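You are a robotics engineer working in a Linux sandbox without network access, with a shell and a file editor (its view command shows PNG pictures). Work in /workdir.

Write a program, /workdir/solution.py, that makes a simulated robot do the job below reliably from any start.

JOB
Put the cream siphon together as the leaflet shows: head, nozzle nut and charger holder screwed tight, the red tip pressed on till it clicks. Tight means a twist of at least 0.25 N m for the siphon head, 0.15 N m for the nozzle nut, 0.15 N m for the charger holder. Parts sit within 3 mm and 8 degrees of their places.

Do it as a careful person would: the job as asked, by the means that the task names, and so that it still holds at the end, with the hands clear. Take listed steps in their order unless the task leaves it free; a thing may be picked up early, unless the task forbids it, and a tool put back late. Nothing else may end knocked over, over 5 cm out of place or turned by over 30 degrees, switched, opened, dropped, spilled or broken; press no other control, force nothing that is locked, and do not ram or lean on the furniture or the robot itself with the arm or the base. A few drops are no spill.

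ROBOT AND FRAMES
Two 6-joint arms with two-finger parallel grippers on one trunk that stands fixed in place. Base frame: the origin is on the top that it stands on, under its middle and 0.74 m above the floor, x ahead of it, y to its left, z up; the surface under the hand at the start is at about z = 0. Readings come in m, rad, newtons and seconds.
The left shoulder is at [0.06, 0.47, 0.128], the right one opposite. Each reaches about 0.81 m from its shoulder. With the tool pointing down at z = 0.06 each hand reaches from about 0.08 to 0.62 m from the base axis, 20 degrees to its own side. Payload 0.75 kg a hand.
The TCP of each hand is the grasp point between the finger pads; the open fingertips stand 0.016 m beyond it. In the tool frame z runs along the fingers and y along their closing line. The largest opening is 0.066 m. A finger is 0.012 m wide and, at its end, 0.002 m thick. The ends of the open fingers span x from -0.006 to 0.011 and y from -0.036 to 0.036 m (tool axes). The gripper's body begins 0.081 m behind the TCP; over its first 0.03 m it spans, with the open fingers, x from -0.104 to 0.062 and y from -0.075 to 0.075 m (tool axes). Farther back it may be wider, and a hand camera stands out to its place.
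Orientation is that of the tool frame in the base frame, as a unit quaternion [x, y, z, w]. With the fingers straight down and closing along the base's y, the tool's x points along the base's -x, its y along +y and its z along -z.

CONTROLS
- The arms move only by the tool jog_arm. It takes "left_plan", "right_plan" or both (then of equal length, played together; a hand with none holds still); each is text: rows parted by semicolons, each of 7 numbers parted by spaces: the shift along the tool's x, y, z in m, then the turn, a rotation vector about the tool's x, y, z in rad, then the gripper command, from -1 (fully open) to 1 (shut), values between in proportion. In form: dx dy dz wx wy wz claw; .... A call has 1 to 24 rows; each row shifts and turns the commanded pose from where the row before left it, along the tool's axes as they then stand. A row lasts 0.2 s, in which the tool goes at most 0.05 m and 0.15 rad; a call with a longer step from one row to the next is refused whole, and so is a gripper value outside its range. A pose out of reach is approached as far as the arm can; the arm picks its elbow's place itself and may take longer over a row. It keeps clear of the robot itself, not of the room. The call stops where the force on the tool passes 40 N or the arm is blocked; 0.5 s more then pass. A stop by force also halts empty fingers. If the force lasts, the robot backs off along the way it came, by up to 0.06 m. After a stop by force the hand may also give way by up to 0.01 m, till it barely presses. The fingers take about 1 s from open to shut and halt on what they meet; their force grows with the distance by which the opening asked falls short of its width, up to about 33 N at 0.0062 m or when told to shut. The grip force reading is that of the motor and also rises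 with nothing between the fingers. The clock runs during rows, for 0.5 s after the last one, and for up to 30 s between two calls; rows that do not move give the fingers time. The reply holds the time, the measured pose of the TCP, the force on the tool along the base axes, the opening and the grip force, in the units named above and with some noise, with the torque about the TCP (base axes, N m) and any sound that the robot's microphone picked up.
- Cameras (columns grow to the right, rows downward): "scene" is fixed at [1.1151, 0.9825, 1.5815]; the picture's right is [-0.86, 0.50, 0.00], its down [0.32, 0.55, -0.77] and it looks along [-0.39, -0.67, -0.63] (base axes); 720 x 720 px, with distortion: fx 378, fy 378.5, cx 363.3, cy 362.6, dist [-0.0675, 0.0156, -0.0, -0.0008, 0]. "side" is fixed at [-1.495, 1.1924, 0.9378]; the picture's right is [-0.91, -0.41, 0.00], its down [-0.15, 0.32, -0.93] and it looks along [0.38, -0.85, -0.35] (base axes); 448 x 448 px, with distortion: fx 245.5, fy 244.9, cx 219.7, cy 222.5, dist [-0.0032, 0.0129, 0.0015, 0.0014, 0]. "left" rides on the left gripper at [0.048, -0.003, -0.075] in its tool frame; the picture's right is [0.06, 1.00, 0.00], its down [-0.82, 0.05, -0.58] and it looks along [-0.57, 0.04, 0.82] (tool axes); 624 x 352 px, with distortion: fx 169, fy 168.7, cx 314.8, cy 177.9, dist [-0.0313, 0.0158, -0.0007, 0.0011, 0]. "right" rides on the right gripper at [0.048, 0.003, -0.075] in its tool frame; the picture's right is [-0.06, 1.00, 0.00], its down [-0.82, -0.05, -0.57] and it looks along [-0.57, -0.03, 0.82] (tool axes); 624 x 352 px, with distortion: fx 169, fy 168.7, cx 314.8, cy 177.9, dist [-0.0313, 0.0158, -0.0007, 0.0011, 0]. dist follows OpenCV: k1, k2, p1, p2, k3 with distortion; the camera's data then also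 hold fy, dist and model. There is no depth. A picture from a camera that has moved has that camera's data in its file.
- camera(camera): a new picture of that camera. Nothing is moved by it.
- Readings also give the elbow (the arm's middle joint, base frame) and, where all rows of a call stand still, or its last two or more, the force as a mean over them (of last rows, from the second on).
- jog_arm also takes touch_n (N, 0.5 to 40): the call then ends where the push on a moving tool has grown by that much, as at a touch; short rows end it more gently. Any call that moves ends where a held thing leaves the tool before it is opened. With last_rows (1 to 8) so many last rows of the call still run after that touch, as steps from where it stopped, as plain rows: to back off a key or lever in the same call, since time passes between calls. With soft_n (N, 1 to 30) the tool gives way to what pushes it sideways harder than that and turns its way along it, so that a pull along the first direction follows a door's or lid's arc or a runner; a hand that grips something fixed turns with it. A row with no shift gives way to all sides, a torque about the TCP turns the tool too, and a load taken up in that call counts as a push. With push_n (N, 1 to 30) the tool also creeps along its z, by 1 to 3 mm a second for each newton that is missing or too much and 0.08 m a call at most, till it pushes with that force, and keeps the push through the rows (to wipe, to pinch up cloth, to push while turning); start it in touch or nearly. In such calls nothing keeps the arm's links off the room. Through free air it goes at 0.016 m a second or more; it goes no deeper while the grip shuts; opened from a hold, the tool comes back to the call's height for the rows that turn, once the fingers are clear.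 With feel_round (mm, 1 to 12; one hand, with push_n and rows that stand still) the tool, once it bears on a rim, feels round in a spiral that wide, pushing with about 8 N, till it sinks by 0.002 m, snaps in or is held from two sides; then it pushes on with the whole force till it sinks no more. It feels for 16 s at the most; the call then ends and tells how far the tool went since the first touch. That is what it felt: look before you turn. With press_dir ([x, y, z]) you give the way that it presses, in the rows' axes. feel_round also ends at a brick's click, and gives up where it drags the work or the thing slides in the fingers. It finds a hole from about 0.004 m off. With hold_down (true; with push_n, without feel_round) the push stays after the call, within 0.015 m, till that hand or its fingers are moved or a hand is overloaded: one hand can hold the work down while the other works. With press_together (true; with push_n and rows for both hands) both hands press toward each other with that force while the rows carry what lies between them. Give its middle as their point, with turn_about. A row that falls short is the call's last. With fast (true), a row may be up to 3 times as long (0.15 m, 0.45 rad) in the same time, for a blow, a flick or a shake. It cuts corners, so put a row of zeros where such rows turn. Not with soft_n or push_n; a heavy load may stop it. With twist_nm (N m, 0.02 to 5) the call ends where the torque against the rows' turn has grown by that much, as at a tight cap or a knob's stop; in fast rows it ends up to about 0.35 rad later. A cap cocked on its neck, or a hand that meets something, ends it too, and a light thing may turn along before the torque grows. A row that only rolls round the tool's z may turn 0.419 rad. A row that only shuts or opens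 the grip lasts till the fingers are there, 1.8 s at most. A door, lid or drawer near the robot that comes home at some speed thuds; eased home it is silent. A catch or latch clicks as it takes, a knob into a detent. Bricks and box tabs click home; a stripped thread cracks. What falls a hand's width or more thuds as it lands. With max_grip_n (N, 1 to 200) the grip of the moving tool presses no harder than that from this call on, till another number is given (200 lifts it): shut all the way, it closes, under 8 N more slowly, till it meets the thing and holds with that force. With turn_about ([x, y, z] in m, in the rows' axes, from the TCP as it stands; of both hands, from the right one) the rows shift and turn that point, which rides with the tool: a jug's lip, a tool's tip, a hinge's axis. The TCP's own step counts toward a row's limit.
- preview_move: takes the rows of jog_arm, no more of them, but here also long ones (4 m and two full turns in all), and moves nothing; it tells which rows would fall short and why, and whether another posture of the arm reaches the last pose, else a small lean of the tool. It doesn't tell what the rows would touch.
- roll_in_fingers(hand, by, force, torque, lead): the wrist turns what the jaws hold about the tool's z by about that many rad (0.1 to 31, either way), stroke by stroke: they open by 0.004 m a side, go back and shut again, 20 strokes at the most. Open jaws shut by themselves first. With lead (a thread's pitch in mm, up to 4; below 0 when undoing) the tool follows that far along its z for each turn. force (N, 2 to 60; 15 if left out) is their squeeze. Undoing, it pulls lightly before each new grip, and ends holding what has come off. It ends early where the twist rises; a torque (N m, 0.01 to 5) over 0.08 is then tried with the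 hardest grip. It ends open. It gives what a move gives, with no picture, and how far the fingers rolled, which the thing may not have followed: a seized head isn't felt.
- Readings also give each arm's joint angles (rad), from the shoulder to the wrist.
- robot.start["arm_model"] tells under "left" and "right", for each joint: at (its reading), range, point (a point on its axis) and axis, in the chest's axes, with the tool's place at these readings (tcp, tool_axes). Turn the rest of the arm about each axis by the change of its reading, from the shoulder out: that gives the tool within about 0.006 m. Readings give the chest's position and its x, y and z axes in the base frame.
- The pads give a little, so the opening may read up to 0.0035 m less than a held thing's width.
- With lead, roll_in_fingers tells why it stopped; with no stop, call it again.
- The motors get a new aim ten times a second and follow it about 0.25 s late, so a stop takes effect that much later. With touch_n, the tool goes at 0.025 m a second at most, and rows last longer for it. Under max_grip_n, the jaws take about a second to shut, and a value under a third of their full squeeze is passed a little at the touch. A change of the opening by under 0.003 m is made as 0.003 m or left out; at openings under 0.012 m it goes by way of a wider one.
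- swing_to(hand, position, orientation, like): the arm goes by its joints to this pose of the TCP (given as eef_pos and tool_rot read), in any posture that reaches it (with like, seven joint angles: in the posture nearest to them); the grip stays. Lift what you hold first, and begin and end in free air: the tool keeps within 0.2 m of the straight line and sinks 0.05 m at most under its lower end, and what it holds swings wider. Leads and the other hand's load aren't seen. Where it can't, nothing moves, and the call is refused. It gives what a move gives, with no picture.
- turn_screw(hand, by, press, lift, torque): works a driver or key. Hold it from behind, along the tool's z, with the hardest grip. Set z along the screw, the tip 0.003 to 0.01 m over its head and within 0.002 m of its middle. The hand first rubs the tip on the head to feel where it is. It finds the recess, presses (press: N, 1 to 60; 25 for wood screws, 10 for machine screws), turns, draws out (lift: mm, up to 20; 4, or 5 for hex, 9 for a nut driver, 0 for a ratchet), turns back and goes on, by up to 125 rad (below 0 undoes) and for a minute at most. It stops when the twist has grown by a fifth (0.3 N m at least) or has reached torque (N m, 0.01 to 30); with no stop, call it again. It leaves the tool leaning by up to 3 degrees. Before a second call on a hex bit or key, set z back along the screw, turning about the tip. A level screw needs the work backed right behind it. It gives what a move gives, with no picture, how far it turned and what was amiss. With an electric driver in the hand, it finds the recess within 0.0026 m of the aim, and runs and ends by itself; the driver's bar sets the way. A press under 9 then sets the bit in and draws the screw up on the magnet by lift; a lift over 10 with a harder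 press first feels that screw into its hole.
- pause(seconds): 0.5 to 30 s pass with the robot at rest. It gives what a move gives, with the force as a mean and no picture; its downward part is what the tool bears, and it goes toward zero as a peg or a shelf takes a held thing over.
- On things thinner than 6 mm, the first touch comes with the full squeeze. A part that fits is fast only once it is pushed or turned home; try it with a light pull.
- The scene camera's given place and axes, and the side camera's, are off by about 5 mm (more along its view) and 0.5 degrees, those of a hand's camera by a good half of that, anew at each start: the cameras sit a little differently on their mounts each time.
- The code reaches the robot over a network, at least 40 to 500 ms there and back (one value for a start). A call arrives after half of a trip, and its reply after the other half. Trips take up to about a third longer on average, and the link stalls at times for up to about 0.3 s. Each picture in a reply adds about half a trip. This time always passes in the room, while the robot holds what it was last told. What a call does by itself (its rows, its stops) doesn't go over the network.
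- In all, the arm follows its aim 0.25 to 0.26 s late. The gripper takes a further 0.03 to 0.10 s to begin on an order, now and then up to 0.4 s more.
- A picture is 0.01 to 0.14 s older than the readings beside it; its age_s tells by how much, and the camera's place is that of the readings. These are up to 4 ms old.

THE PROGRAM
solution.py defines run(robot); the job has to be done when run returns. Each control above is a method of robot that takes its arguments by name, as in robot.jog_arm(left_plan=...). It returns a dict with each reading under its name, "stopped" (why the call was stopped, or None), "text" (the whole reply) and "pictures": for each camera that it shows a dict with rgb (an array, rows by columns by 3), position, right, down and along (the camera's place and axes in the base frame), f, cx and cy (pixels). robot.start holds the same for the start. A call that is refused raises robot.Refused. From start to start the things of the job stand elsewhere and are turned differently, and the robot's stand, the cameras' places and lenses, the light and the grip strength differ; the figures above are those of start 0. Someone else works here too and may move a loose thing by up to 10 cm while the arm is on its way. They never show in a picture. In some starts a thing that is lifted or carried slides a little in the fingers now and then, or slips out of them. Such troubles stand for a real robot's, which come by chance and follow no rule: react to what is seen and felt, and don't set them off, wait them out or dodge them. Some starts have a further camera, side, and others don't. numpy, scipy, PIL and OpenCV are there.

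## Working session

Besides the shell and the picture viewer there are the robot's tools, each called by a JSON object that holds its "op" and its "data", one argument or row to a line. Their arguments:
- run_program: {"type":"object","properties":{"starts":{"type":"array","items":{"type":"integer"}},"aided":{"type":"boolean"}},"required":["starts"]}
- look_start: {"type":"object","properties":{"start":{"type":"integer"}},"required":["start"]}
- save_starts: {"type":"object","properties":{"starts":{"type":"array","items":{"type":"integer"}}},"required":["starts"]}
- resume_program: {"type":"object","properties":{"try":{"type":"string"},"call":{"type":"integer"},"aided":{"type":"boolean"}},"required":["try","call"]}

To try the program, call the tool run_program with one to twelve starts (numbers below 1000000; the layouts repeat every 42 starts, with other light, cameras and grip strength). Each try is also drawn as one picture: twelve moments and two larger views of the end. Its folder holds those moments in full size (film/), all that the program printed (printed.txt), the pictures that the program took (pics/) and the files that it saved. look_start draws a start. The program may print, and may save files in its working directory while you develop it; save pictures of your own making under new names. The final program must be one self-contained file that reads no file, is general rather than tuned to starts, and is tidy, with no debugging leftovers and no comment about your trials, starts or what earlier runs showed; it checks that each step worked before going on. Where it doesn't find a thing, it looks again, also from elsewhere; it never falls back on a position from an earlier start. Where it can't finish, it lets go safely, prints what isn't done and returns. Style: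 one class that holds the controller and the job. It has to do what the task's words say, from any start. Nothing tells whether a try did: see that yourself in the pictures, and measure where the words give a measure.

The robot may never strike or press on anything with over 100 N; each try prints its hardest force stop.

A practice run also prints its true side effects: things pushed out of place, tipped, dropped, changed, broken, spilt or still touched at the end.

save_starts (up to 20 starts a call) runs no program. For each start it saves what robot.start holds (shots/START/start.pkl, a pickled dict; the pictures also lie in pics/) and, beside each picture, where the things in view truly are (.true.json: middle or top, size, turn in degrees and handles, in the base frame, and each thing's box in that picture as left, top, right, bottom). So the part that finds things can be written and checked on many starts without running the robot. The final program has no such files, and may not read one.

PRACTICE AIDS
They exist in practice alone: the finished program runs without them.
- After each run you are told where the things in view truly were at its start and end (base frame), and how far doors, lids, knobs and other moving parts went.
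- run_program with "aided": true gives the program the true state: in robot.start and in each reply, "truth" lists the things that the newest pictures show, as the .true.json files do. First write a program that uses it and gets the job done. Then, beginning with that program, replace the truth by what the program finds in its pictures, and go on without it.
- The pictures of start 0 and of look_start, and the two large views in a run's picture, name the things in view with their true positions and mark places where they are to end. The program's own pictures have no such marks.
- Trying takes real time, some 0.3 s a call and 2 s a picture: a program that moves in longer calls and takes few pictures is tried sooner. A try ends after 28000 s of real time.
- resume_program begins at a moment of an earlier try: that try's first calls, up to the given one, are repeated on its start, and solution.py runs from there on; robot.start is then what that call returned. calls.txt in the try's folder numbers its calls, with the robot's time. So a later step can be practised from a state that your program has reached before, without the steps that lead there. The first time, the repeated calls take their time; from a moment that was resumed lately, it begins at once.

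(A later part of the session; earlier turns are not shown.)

```bash
cd /workdir && ls && wc -l src/* && cat src/a_head.py src/b_parts.py src/c_fit.py
```

```text
__pycache__
ba.py
build.sh
cal
design.py
dev.py
dev_solution.py
e1.py
e2.py
e3.py
e4.py
ed.py
fake.py
final.py
fit.py
geo.py
harness.py
ov.py
pics
plot.py
poses0.pkl
runs
seg.sh
sfm.py
shots
show.py
sights.py
siphon.py
solution.py
src
src_v1
src_v2
src_v3
src_v4
st.sh
start0
strip.py
t1.py
t10.py
t11.py
t12.py
t13.py
t14.py
t15.py
t16.py
t17.py
t18.py
t19.py
t2.py
t20.py
t21.py
t22.py
t23.py
t24.py
t25.py
t26.py
t27.py
t28.py
t29.py
t3.py
t30.py
t31.py
t32.py
t4.py
t40.py
t41.py
t42.py
t43.py
t44.py
t5.py
t50.py
t51.py
t52.py
t6.py
t7.py
t8.py
t9.py
tc.py
tools.py
v
   228 src/a_head.py
   330 src/b_parts.py
   153 src/c_fit.py
   136 src/c_seek.py
   387 src/d_motion.py
   281 src/e_see.py
   240 src/f_hands.py
   155 src/g_screw.py
   125 src/h_job.py
     9 src/z_end.py
  2044 total
"""Puts the cream siphon together with two arms, guided by the two hand cameras.

The arms first calibrate themselves from pictures of the room. Each part is then found by fitting its
outline to several pictures, taken up, lined up over its seat while the other hand's camera watches from
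the side, set in, and screwed or pressed home while the other hand holds the bottle.
"""
from contextlib import suppress
from functools import cache
from itertools import combinations, product
from types import SimpleNamespace as Record

import cv2
import numpy as np
from scipy import ndimage
from scipy.sparse import csgraph
from scipy.spatial import ConvexHull, cKDTree
from scipy.spatial.transform import Rotation

MM = 0.001
UP = np.array([0.0, 0.0, 1.0])

# ---------------------------------------------------------------- geometry


def unit(v):
    v = np.asarray(v, float)
    return v / np.maximum(np.linalg.norm(v, axis=-1, keepdims=True), 1e-12)


def length(v):
    return np.linalg.norm(v, axis=-1)


def turn(axis, angle):
    """Rotation about a coordinate axis, for one angle or an array of them."""
    angle = np.asarray(angle, float)
    i, j = (axis + 1) % 3, (axis + 2) % 3
    R = np.zeros(angle.shape + (3, 3))
    R[..., axis, axis] = 1
    R[..., i, i] = R[..., j, j] = np.cos(angle)
    R[..., j, i] = np.sin(angle)
    R[..., i, j] = -np.sin(angle)
    return R


def rotation(v):
    return Rotation.from_rotvec(v).as_matrix()


def rotvec(R):
    return Rotation.from_matrix(R).as_rotvec()


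def pose(R=np.eye(3), p=(0.0, 0.0, 0.0)):
    R, p = np.asarray(R, float), np.asarray(p, float)
    M = np.zeros(np.broadcast_shapes(R.shape[:-2], p.shape[:-1]) + (4, 4))
    M[..., :3, :3], M[..., :3, 3], M[..., 3, 3] = R, p, 1
    return M


def invert(M):
    R = np.swapaxes(M[..., :3, :3], -1, -2)
    return pose(R, -(R @ M[..., :3, 3:])[..., 0])


def apply(M, points):
    return np.asarray(points) @ np.swapaxes(M[..., :3, :3], -1, -2) + (M[..., None, :3, 3] if M.ndim > 2 else M[:3, 3])


def shifted(M, by):
    return pose(M[..., :3, :3], M[..., :3, 3] + by)


def about(point, spin):
    """The move that turns by a rotation vector about a point."""
    return pose(rotation(spin), point - rotation(spin) @ point)


def frame(z, x=(1.0, 0.013, 0.007)):
    """Axes with the given z, and with x as near to the given one as can be."""
    z = unit(z)
    y = unit(np.cross(z, x))
    return np.stack([np.cross(y, z), y, np.broadcast_to(z, y.shape)], -1)


def pointing(heading, tilt=0.0, lean=0.0):
    """Tool axes: fingers down, then tilted toward the heading that the hand's camera faces."""
    return turn(2, heading) @ turn(1, -np.asarray(tilt)) @ turn(0, lean) @ np.diag([-1.0, 1.0, -1.0])


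def between(A, B, shares):
    swing = rotvec(B[:3, :3] @ A[:3, :3].T)
    return pose(rotation(np.outer(shares, swing)) @ A[:3, :3], A[:3, 3] + np.outer(shares, B[:3, 3] - A[:3, 3]))


def skew(v):
    return np.cross(np.eye(3), v[..., None, :])


# ---------------------------------------------------------------- the arms

SIDE = {"left": 1.0, "right": -1.0}
OTHER = {"left": "right", "right": "left"}
SHOULDER = np.array([0.06, 0.47, 0.128])
UPPER_ARM = np.array([0.05955, 0.0, 0.3])
FOREARM, HAND = 0.3, 0.1997
LOWEST = np.array([-3.054, -1.815, 0.035, -3.054, -1.832, -3.054])
HIGHEST = np.array([3.054, 1.221, 3.106, 3.054, 2.199, 3.054])
BENT = 0.25  # with less of a bend in the wrist, its two rolls cannot be told apart
PLAY = np.array([0.0015, 0.016, 0.006, 0.001, 0.001, 0.001])  # half of each joint's dead band from friction
STIFFNESS = np.array([200.0, 200.0, 200.0, 50.0, 50.0, 15.0])  # N m for each radian by which a joint is held back
TRAVEL = np.array([1.5, 1.5, 1.2, 0.7, 0.8, 0.5])  # what a radian of each joint counts in a path's length
WIDEST, FINGERTIP = 0.066, 0.016
PAD = np.array([0.003, 0.0, 0.006])  # middle of the finger pads, tool frame

# Balls that cover the hand (x, y, z, radius in mm); those of a finger count y from its inner face.
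FINGER_BALLS = MM * np.array([
    (0, 1.5, 13, 3), (6.5, 1.5, 13, 3), (0, 2.5, 6, 3.5), (7, 2.5, 6, 3.5), (1, 4.5, -3, 4.5), (8, 4.5, -3, 4.5),
    (1, 6.5, -13, 6), (11, 6.5, -13, 6), (2, 9, -26, 8), (13, 9, -26, 8), (4, 15, -44, 13), (18, 15, -44, 13),
    (5, 19, -62, 16), (18, 19, -62, 16)])
BODY_BALLS = MM * np.array(
    [(x, y, -100, 24) for x in (-15, 15) for y in (-58, -29, 0, 29, 58)]
    + [(47, 0, -86, 19), (-52, 0, -115, 28), (-84, 0, -114, 26), (-70, 0, -135, 26), (-7, 0, -148, 46), (0, 0, -200, 45)])
# A finger as two convex pieces, by cross sections: z, least x, greatest x, inner y, outer y in mm.
FINGER_PIECES = ([(16, -2.5, 9, 0, 2), (-37, -7, 21, 1.3, 21)],
                 [(-35, -7, 20, 1.3, 20), (-44, -8, 30, 1.5, 32), (-60, -9, 33, 2, 35), (-85, -12, 14, 2.5, 45)])
BODY_PIECES = ([(-75, -35, 35, -78, 78), (-130, -35, 35, -78, 78)], [(-95, -106, -30, -25, 25), (-150, -90, -30, -25, 25)],
               [(-130, -45, 35, -40, 40), (-240, -45, 45, -45, 45)])


def chain(side, q):
    """Tool pose, joint axes and a point on each axis, for one set of joint angles or many."""
    q = np.moveaxis(np.asarray(q, float), -1, 0)
    upper = turn(2, -side * q[0]) @ turn(1, q[1])
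    fore = upper @ turn(1, q[2] - np.pi / 2)
    bent = fore @ turn(0, -side * q[3]) @ turn(1, q[4])
    R = bent @ turn(0, -side * q[5]) @ turn(1, np.pi / 2)
    zero = np.zeros(upper.shape[:-1])
    shoulder = zero + SHOULDER * (1, side, 1)
    elbow = shoulder + upper @ UPPER_ARM
    wrist = elbow + FOREARM * fore[..., 0]
    axes = np.stack([zero - side * UP, upper[..., 1], upper[..., 1], -side * fore[..., 0], bent[..., 1], -side * bent[..., 0]], -2)
    return pose(R, wrist + HAND * R[..., 2]), axes, np.stack([shoulder, shoulder, elbow, wrist, wrist, wrist], -2)


def jacobian(side, q, point=(0.0, 0.0, 0.0)):
    tool, axes, pivots = chain(side, q)
    return np.vstack([np.cross(axes, apply(tool, point) - pivots).T, axes.T])


def postures(side, tool):
    """Both wrist postures for each tool pose; NaN where it is out of reach."""
    span = tool[..., :3, 3] - HAND * tool[..., :3, 2] - SHOULDER * (1, side, 1)
    heading, out, far, upper = np.arctan2(span[..., 1], span[..., 0]), length(span[..., :2]), length(span), length(UPPER_ARM)
    with np.errstate(invalid="ignore"):
        lean = np.arctan2(out, span[..., 2]) - np.arccos((upper ** 2 + far ** 2 - FOREARM ** 2) / (2 * upper * far))
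    pitch = -np.arctan2(span[..., 2] - upper * np.cos(lean), out - upper * np.sin(lean))
    lift = lean - np.arctan2(UPPER_ARM[0], UPPER_ARM[2])
    A = turn(1, -pitch) @ turn(2, -heading) @ tool[..., :3, :3] @ turn(1, -np.pi / 2)
    return np.stack([np.stack([-side * heading, lift, pitch - lift + np.pi / 2,
                               -side * np.arctan2(s * A[..., 1, 0], -s * A[..., 2, 0]), s * np.arccos(A[..., 0, 0].clip(-1, 1)),
                               -side * np.arctan2(s * A[..., 0, 1], s * A[..., 0, 2])], -1) for s in (1, -1)], -2)


def nearest(options, q):
    """Of two wrist postures the one nearer to q, with its rolls counted on from those of q."""
    options = q + (options - q + np.pi) % (2 * np.pi) - np.pi
    return options[np.argmin(np.abs(options - q).sum(-1))]


def weight_torque(side, q):
    """About the torque that each joint bears from the arm's weight."""
    tool, axes, pivots = chain(side, q)
    shoulder, elbow, wrist = (pivots[..., i:i + 1, :] for i in (0, 2, 3))
    links = (((shoulder + elbow) / 2, 8.0, 1), ((elbow + wrist) / 2, 7.0, 2),
             (wrist + 0.09 * tool[..., None, :3, 2] - 0.02 * tool[..., None, :3, 0], 9.0, 5))
    return sum(weight * (np.cross(middle - pivots, -UP) * axes).sum(-1) * (np.arange(6) <= last) for middle, weight, last in links)


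# An arm's errors: joint offsets, joint sag per N m, shift and tilt of its foot, shift and turn of its camera.
ERROR_SPREAD = np.array([0.035] * 6 + [1e-6, 0.002, 0.003, 0.005, 0.005, 0.005]
                        + [0.002, 0.002, 0.002, 0.003, 0.003, 1e-6] + [0.003] * 3 + [0.005] * 3)


def foot_pose(side, errors):
    R, foot = rotation(errors[15:18]), SHOULDER * (1, side, 0)
    return pose(R, foot - R @ foot + errors[12:15])


def true_angles(side, errors, q):
    return q + errors[:6] + errors[6:12] * weight_torque(side, q)


def true_tool(side, errors, q):
    return foot_pose(side, errors) @ chain(side, true_angles(side, errors, q))[0]


def true_mount(errors, mount):
    return pose(rotation(errors[21:24]), errors[18:21]) @ mount


def hand_balls(opening):
    fingers = FINGER_BALLS + (0, opening / 2, 0, 0)
    return np.vstack([fingers, fingers * (1, -1, 1, 1), BODY_BALLS])


def hull(sections, side=1, offset=0.0):
    corners = [(x * MM, side * (y * MM + offset), z * MM) for z, x0, x1, y0, y1 in sections for x in (x0, x1) for y in (y0, y1)]
    return np.unique(ConvexHull(corners).equations.round(7), axis=0)


def hand_hulls(opening, body):
    fingers = [hull(piece, side, opening / 2) for piece in FINGER_PIECES for side in (1, -1)]
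    return fingers + [hull(piece) for piece in BODY_PIECES if body]


def behind_hulls(hulls, eye, points, margin):
    """Which points are hidden from the eye by convex pieces; the pieces count wider by a margin per metre of distance."""
    hidden = np.zeros(len(points), bool)
    rays = points - eye
    for planes in hulls:
        start = planes[:, :3] @ eye + planes[:, 3]
        rate = rays @ planes[:, :3].T - margin * length(rays)[:, None]
        at = -start / np.where(np.abs(rate) < 1e-12, 1e-12, rate)
        hidden |= np.where(rate < 0, at, 0).max(1).clip(0) < np.where(rate >= 0, at, 1).min(1).clip(max=1)
    return hidden


# ---------------------------------------------------------------- the parts

SAMPLE = 0.6 * MM  # spacing of outline points
DEPTH_CELL, RIM = 0.25 * MM, 120  # the map of a solid's cross section: its cells, and how many of them lie round it


def solid(profile, place=np.eye(4)):
    """A solid of revolution. The profile is a closed outline: radius, height (mm) and how plainly that corner shows."""
    table = np.array(profile, float)
    corners, creases = table[:, :2] * MM, table[:, 2]
    steps = np.roll(corners, -1, 0) - corners
    normals = unit(steps[:, ::-1] * (1, -1))
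    rings, walls = [], []
    for corner, step, before, after, crease in zip(corners, steps, np.roll(normals, 1, 0), normals, creases):
        convex = before[0] * after[1] - before[1] * after[0] > 0
        if corner[0] > 0 and (convex or crease):
            angles = np.linspace(0, 2 * np.pi, int(2 * np.pi * corner[0] / SAMPLE), endpoint=False)
            rings.append(np.column_stack([np.tile([*corner, *before, *after, crease, convex], (len(angles), 1)), angles]))
        if after[0] > 0.05:
            count = max(1, round(length(step) / SAMPLE))
            walls.append(np.column_stack([corner + np.outer((np.arange(count) + 0.5) / count, step), np.tile(after, (count, 1))]))
    radius, low, high = corners[:, 0].max(), corners[:, 1].min(), corners[:, 1].max()
    middle = int(radius / DEPTH_CELL) + RIM
    filled = np.zeros((int((high - low) / DEPTH_CELL) + 2 * RIM, 2 * middle + 1), np.uint8)
    for side in (1, -1):
        cv2.fillPoly(filled, [np.round(16 * ((corners * (side, 1) - (0, low)) / DEPTH_CELL + (middle, RIM))).astype(np.int32)], 1, shift=4)
    depth = (cv2.distanceTransform(filled, cv2.DIST_L2, 5) - cv2.distanceTransform(1 - filled, cv2.DIST_L2, 5))[:, middle:] * DEPTH_CELL
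    return Record(place=place, rings=np.vstack(rings), walls=np.vstack(walls), depth=depth, radius=radius, low=low, high=high)


def depth_in(body, points):
    """How deep the points (in the solid's frame) lie in it; negative outside."""
    spots = np.stack([(points[..., 2] - body.low) / DEPTH_CELL + RIM, length(points[..., :2]) / DEPTH_CELL], -1)
    cells = (spots + 0.5).clip(0, np.array(body.depth.shape) - 1).astype(int)
    return body.depth[cells[..., 0], cells[..., 1]] - DEPTH_CELL * (length(spots - cells) - 1).clip(0) * 0.85


def rod(start, end, radius):
    start, end = np.array(start, float), np.array(end, float)
    size = length(end - start)
    return solid([(0, 0, 0), (radius, 0, 0), (radius, size, 0), (0, size, 0)], pose(frame(end - start, (0, 1, 0)), start * MM))


def outline(body, eye, stride):
    """Contours and creases of a solid as seen from the eye: points, tangents, outward normals, weights, contour flags."""
    away, bearing = np.hypot(eye[0], eye[1]), np.arctan2(eye[1], eye[0])
    r, z, r0, z0, r1, z1, crease, convex, angle = body.rings[::stride].T
    across, above = away * np.cos(angle - bearing) - r, eye[2] - z
    front0, front1 = r0 * across + z0 * above > 0, r1 * across + z1 * above > 0
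    contour = (front0 != front1) & (convex > 0)
    keep = contour | (front0 & front1 & (crease > 0))
    rings = np.column_stack([r, z, r0 + r1, z0 + z1, angle, np.where(contour, 1, crease), contour])[keep]
    walls = body.walls[stride // 2::stride]
    cosine = (walls[:, 0] - walls[:, 3] * (eye[2] - walls[:, 1]) / walls[:, 2]) / max(away, 1e-9)
    walls, cosine = walls[np.abs(cosine) < 1], cosine[np.abs(cosine) < 1]
    walls = [np.column_stack([walls, bearing + side * np.arccos(cosine), np.ones((len(walls), 2))]) for side in (1, -1)]
    r, z, out, rise, angle, weight, contour = np.vstack([rings, *walls]).T
    radial = np.column_stack([np.cos(angle), np.sin(angle), 0 * angle])
    normals = unit(radial * out[:, None] + UP * rise[:, None])
    tangents = np.cross(UP, radial)
    tangents[len(rings):] = np.cross(normals, tangents)[len(rings):]
    return radial * r[:, None] + UP * z[:, None], tangents, normals, weight, contour > 0


def behind_solid(body, eye, points):
    """Which points the solid hides from the eye, all in the solid's frame."""
    rays = eye - points
    far = length(rays)
    rays = rays / far[:, None]
    flat = np.maximum((rays[:, :2] ** 2).sum(1), 1e-9)
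    middle = -(points[:, :2] * rays[:, :2]).sum(1) / flat
    half = np.sqrt(np.maximum(middle ** 2 - ((points[:, :2] ** 2).sum(1) - body.radius ** 2) / flat, 0))
    ends = (np.array([[body.low], [body.high]]) - points[:, 2]) / np.where(np.abs(rays[:, 2]) < 1e-9, 1e-9, rays[:, 2])
    first = np.maximum(np.maximum(middle - half, ends.min(0)), 0)
< truncated lines 395-558 >
...ew.lens, np.eye(4), rays)
    keep = in_sight(view, apply(view.camera, 2 * rays), margin=6) & (sizes < 14) & (np.minimum(pixels, view.lens.size - pixels).min(1) > 6)
    return Record(rays=rays[keep], marks=np.sqrt(marks / marks.sum(1, keepdims=True))[keep], sizes=sizes[keep],
                  spots=np.unique(spots[keep], axis=0, return_index=True, return_inverse=True)[1:])


def matches(first, second, cameras, gate):
    """Pairs of features that look alike and whose rays meet within the gate (rad), with how unlike they are."""
    rays0, rays1 = first.rays @ cameras[0][:3, :3].T, second.rays @ cameras[1][:3, :3].T
    base = unit(cameras[1][:3, 3] - cameras[0][:3, 3])
    fits = np.abs(np.float32(unit(np.cross(base, rays0))) @ np.float32(rays1.T)) < gate
    fits &= np.arccos(rays1 @ base) > np.arccos(rays0 @ base)[:, None] - gate
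    alike = (first.marks @ second.marks.T) * fits
    best = alike.argmax(1)
    runner_up, winner = np.sqrt(2 - 2 * np.partition(alike, -2, 1)[:, -2:].clip(max=1)).T
    i = np.flatnonzero((alike.argmax(0)[best] == np.arange(len(best))) & (winner < 0.8 * runner_up) & (winner < 0.42))
    if gate > 0.05 and len(i) >= 10:
        flat0, flat1 = (rays[:, :2] / rays[:, 2:] for rays in (first.rays[i], second.rays[best[i]]))
        agree = cv2.findEssentialMat(flat0, flat1, np.eye(3), cv2.RANSAC, 0.99, 0.006, 300)[1]
        i = i[:0] if agree is None else i[agree.ravel() > 0]
    i = i if len(i) >= (10 if gate > 0.05 else 5) else i[:0]
    return [(unlike, *pair) for unlike, *pair in zip(winner[i], *(f.spots[0][f.spots[1].ravel()][k] for f, k in ((first, i), (second, best[i]))))]


def tracks(found, cameras, gate):
    """Features followed through several pictures: for each sighting its picture, its track and its ray."""
    links = sorted((unlike, (a, i), (b, j)) for a, b in combinations(range(len(found)), 2)
                   for unlike, i, j in matches(found[a], found[b], (cameras[a], cameras[b]), gate))
    track_of = {}
    for _, *ends in links:
        one, two = (track_of.setdefault(end, {end[0]: end[1]}) for end in ends)
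        if not one.keys() & two.keys():
            both = {**one, **two}
            eyes = cameras[list(both), :3, 3]
            rays = np.array([cameras[a, :3, :3] @ found[a].rays[i] for a, i in both.items()])
            if len(both) == 2 or gate > 0.05 or length(unit(meeting_point(eyes, rays) - eyes) - rays).max() < gate:
                track_of.update(dict.fromkeys(both.items(), both))
    chosen = {id(track): track for track in track_of.values() if len(track) >= 3}.values()
    sightings = np.array([(a, number, *found[a].rays[i]) for number, track in enumerate(chosen) for a, i in track.items()])
    return sightings[:, 0].astype(int), sightings[:, 1].astype(int), sightings[:, 2:]


def meeting_point(eyes, rays):
    across = np.eye(3) - rays[:, :, None] * rays[:, None]
    return np.linalg.solve(across.sum(0) + 1e-7 * np.eye(3), (across @ eyes[..., None]).sum(0)[:, 0] + 1e-6 * rays[0])


def summed(index, values, count):
    total = np.zeros((count,) + values.shape[1:])
    np.add.at(total, index, values)
    return total


def adjust_bundle(cameras_of, errors, spread, picture, track, rays, focal, widths):
    """The errors with which all sightings agree; also the tracked points, their scatter (m) and the misses (pixels)."""
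    cameras = cameras_of(errors)
    n, m = len(cameras), track.max() + 1
    seen = (cameras[picture, :3, :3] @ rays[..., None])[..., 0]
    eyes, across = cameras[picture, :3, 3], np.eye(3) - seen[:, :, None] * seen[:, None]
    points = np.linalg.solve(summed(track, across, m) + 1e-6 * np.eye(3), summed(track, across @ eyes[..., None], m))[..., 0]
    ahead = summed(track, ((points[track] - eyes) * seen).sum(1), m) / np.bincount(track)
    unlikely = ((ahead < 0.05) | (ahead > 6))[track]
    points[track[unlikely]] = (eyes + 2 * seen)[unlikely]
    for width in widths:
        cameras = cameras_of(errors)
        moved = np.array([cameras_of(errors + 1e-6 * e) for e in np.eye(len(errors))])
        spin = moved[..., :3, :3] @ np.swapaxes(cameras[:, :3, :3], 1, 2)
        by_error = np.concatenate([moved[..., :3, 3] - cameras[:, :3, 3], spin[..., [2, 0, 1], [1, 2, 0]]], -1).reshape(len(errors), -1).T / 1e-6
        seen = (cameras[picture, :3, :3] @ rays[..., None])[..., 0]
        span = points[track] - cameras[picture, :3, 3]
        far, toward = length(span), unit(span)
        miss = (toward - seen) * focal
        trust = (1 / (1 + (length(miss) / width) ** 2) / 0.3 ** 2)[:, None, None]
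        by_point = (np.eye(3) - toward[:, :, None] * toward[:, None]) * (focal / far)[:, None, None]
        by_camera = np.concatenate([-by_point, skew(seen) * focal], 2)
        point_t, camera_t = trust * np.swapaxes(by_point, 1, 2), trust * np.swapaxes(by_camera, 1, 2)
        ranges = summed(track, far, m) / np.bincount(track)
        scatter = np.linalg.inv(summed(track, point_t @ by_point, m) + np.eye(3) / (0.3 * ranges[:, None, None]) ** 2)
        point_pull = summed(track, point_t @ miss[..., None], m)
        shared = np.zeros((m, n, 6, 3))
        shared[track, picture] = camera_t @ by_point
        shared = shared.reshape(m, 6 * n, 3)
        reduced = -np.tensordot(shared @ scatter, shared, ((0, 2), (0, 2)))
        for i, block in enumerate(summed(picture, camera_t @ by_camera, n)):
            reduced[6 * i:6 * i + 6, 6 * i:6 * i + 6] += block
        pull = summed(picture, camera_t @ miss[..., None], n).ravel() - (shared @ (scatter @ point_pull)).sum(0).ravel()
        change = -np.linalg.solve(by_error.T @ reduced @ by_error + np.diag(spread ** -2), by_error.T @ pull + errors / spread ** 2)
        moves = -(scatter @ (point_pull + ((by_error @ change) @ shared)[..., None]))[..., 0]
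        errors = errors + change
        points = points + moves * np.minimum(1, 0.4 * ranges / (length(moves) + 1e-9))[:, None]
    return errors, points, np.sqrt(np.trace(scatter, axis1=1, axis2=2)), length(miss)


# ---------------------------------------------------------------- fitting outlines to pictures


def unhidden(view, points, screens):
    """Which points the picture shows, past the hands and the screens (name: place)."""
    seen = in_sight(view, points)
    for name, place in screens.items():
        for body in SHAPES[name]:
            back = invert(place @ body.place)
            seen[seen] = ~behind_solid(body, apply(back, view.camera[:3, 3]), apply(back, points[seen]))
    return seen


def visible_outline(view, parts, screens, spacing=2.0):
    """The outline points of the parts (name: place) that the picture can show; the screens only hide."""
    eye, pieces = view.camera[:3, 3], []
    for name, place in parts.items():
        stride = max(1, round(spacing * length(middle_of(name, place) - eye) / view.lens.focal[0] / SAMPLE))
        for body in SHAPES[name]:
            M = place @ body.place
            points, tangents, normals, weights, contour = outline(body, apply(invert(M), eye), stride)
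            pieces.append((apply(M, points), tangents @ M[:3, :3].T, normals @ M[:3, :3].T, weights, contour, np.full(len(points), name)))
    columns = [np.concatenate(column) for column in zip(*pieces)]
    seen = unhidden(view, columns[0], {**screens, **parts})
    return [column[seen] for column in columns]


def edges_near(view, parts, screens, reach):
    """For each outline point the picture's edges across it, within reach pixels: their offsets and strengths."""
    points, tangents, normals, weights, contour, names = visible_outline(view, parts, screens)
    if len(points) < 4:
        return None
    pixels = project(view.lens, view.camera, points)
    slopes = np.stack([project(view.lens, view.camera, points + 1e-5 * e) - pixels for e in np.eye(3)], -1) / 1e-5
    along = unit((slopes @ tangents[..., None])[..., 0])
    across = along[:, ::-1] * (-1, 1)
    across *= np.where((across * (slopes @ normals[..., None])[..., 0]).sum(1) < 0, -1, 1)[:, None]
    steps = np.arange(-2 * reach - 3, 2 * reach + 4) / 2
    line = pixels[:, None] + across[:, None] * steps[:, None]
    colours = sum(sample(view.smooth, line + k * along[:, None]) for k in (-1.0, 0.0, 1.0)) / 3
    change = ndimage.convolve1d(length(colours[:, 2:] - colours[:, :-2]), [0.25, 0.5, 0.25], 1)
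    before, here, after = change[:, 1:-3], change[:, 2:-2], change[:, 3:-1]
    peak = (here >= before) & (here > after)
    offsets = steps[3:-3] + peak * 0.25 * (after - before) / np.maximum(2 * here - before - after, 1e-6)
    strengths = peak * here ** 2 / (here ** 2 + 5.0 ** 2)
    best = np.argsort(-strengths, 1)[:, :reach + 1]
    return Record(points=points, pixels=pixels, across=across, weights=weights, names=names, contour=contour, slopes=(across[:, None] @ slopes)[:, 0],
                  offsets=np.take_along_axis(offsets, best, 1), strengths=np.take_along_axis(strengths, best, 1))


def agreement(offsets, strengths, shift, width):
    return strengths * np.exp(-0.5 * ((offsets - shift[..., None]) / width) ** 2)


def group(parts, shift, tilt=0.0, spin=0.0, pivot=None):
    """Parts that move as one, with the spread of their place: shift (m), tilt and spin about the vertical (rad)."""
    name, place = next(iter(parts.items()))
    spread = np.r_[np.broadcast_to(shift, 3), tilt, tilt, spin] + 1e-6
    return Record(parts=dict(parts), spread=spread, pivot=middle_of(name, place) if pivot is None else np.array(pivot), score=0.0, tint=0.0)


def fit(groups, views, screens=(), slack=0.0004, reaches=(6, 3, 2)):
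    """Moves the groups till their outlines lie on the pictures' edges. Each camera may be off by its slack."""
    slack = np.broadcast_to(slack, len(views))
    spread = np.concatenate([g.spread for g in groups] + [np.repeat(slack + 1e-6, 3)])
    total = np.zeros(len(spread))
    screens = dict(screens)
    for reach in reaches:
        everything = {**screens, **{name: place for g in groups for name, place in g.parts.items()}}
        found, blocks, owners = [], [], []
        for i, g in enumerate(groups):
            g.score, g.views = 0.0, views
            for j, view in enumerate(views):
                edges = edges_near(view, g.parts, everything, reach)
                if edges:
                    block = np.zeros((len(edges.points), len(spread)))
                    block[:, 6 * i:6 * i + 6] = np.hstack([edges.slopes, np.cross(edges.points - g.pivot, edges.slopes)])
                    block[:, 6 * len(groups) + 3 * j:][:, :3] = -edges.slopes
                    found.append(edges)
                    blocks.append(block)
                    owners.append(np.full(len(block), i))
        if not found:
            return groups
        J, owner = np.vstack(blocks), np.concatenate(owners)
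        offsets, strengths, weights = (np.concatenate([getattr(e, key) for e in found]) for key in ("offsets", "strengths", "weights"))
        change = np.zeros(len(spread))
        for width in np.geomspace(0.5 * reach, max(0.5, 0.2 * reach), 10):
            shares = agreement(offsets, strengths, J @ change, width)
            shares *= (0.4 * weights / width ** 2 / (shares.sum(1) + 0.15))[:, None]
            information = J.T @ (J * shares.sum(1)[:, None]) + np.diag(spread ** -2)
            change = np.linalg.solve(information, J.T @ (shares * offsets).sum(1) - total / spread ** 2)
        total += change
        met = agreement(offsets, strengths, J @ change, 0.7).max(1)
        views = [nudged(view, shift) for view, shift in zip(views, change[6 * len(groups):].reshape(-1, 3))]
        for i, g in enumerate(groups):
            shift, R = change[6 * i:6 * i + 3], rotation(change[6 * i + 3:6 * i + 6])
            g.parts, g.pivot, g.views = moved(g.parts, pose(R, g.pivot + shift - R @ g.pivot)), g.pivot + shift, views
            g.score = (met * weights)[owner == i].sum() / (weights[owner == i].sum() + 5)
    return groups


def nudged(view, shift):
    """The view with its hand taken to be that much elsewhere."""
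    (to_tool, hulls), other = view.hands
    return Record(**{**vars(view), "camera": shifted(view.camera, shift), "hands": [(to_tool @ pose(p=-shift), hulls), other]})


def best_of(fits, lead=0.025):
    """The best of several fits of the same groups; the first, unless another is better by the lead."""
    return max(fits, key=lambda groups: sum(g.score + 0.3 * g.tint for g in groups) + lead * (groups is fits[0]))


def edge_maps(view):
    """For eight directions, how plainly an edge runs across that direction at each pixel."""
    if "edges" not in view.maps:
        gx, gy = (cv2.Sobel(view.smooth, cv2.CV_32F, *order, scale=0.125) for order in ((1, 0), (0, 1)))
        xx, xy, yy = (gx * gx).sum(2), (gx * gy).sum(2), (gy * gy).sum(2)
        doubled = np.arange(8)[:, None, None] * np.pi / 4
        maps = ((xx - yy) * np.cos(doubled) + 2 * xy * np.sin(doubled)) / (xx + yy + 4.0 ** 2)
        view.maps["edges"] = np.float16([cv2.GaussianBlur(np.float32(np.maximum(m, 0) ** 2 + 0.5 * np.minimum(m, 0)), (0, 0), 0.7) for m in maps])
    return view.maps["edges"]


def sweep(view, points, tangents, weights, reach):
    """How well an outline meets the picture's edges when shifted by up to reach pixels each way."""
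    total = np.zeros((2 * reach + 1, 2 * reach + 1), np.float32)
    pixels = project(view.lens, view.camera, points)
    along = project(view.lens, view.camera, points + 1e-4 * tangents) - pixels
    directions = np.round(np.arctan2(along[:, 0], -along[:, 1]) * 8 / np.pi).astype(int) % 8
    maps = np.pad(edge_maps(view), ((0, 0), (reach, reach), (reach, reach)))
    for (x, y), direction, weight in zip(np.round(pixels).astype(int), directions, weights):
        total += np.float32(weight) * maps[direction, y:y + 2 * reach + 1, x:x + 2 * reach + 1]
    return total / (weights.sum() + 10)


def search(parts, views, screens, span, rise=0.004):
    """The shift, within the span and the rise, that best lays the parts' outlines on the pictures' edges; and its score."""
    shifts = np.stack(np.meshgrid(*(np.arange(-round(r / MM), round(r / MM) + 1) * MM for r in (span, span, rise))), -1).reshape(-1, 3)
    scores = -0.03 * ((shifts / (span, span, rise + 1e-6)) ** 2).sum(1)
    for view in views:
        points, tangents, _, weights, _, _ = visible_outline(view, parts, screens, 2.5)
        if len(points):
            moves = project(view.lens, view.camera, points.mean(0) + shifts) - project(view.lens, view.camera, points.mean(0))
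            reach = int(min(np.abs(moves).max(), 80)) + 2
            spread = cv2.dilate(sweep(view, points, tangents, weights, reach), np.ones((2 + (len(views) > 1),) * 2))
            scores += ndimage.map_coordinates(spread, (moves + reach).T[::-1], order=1) / len(views)
    return shifts[scores.argmax()], scores.max()


def sought(parts, views, screens, span, rise=0.004):
    return moved(parts, pose(p=search(parts, views, screens, span, rise)[0]))
```

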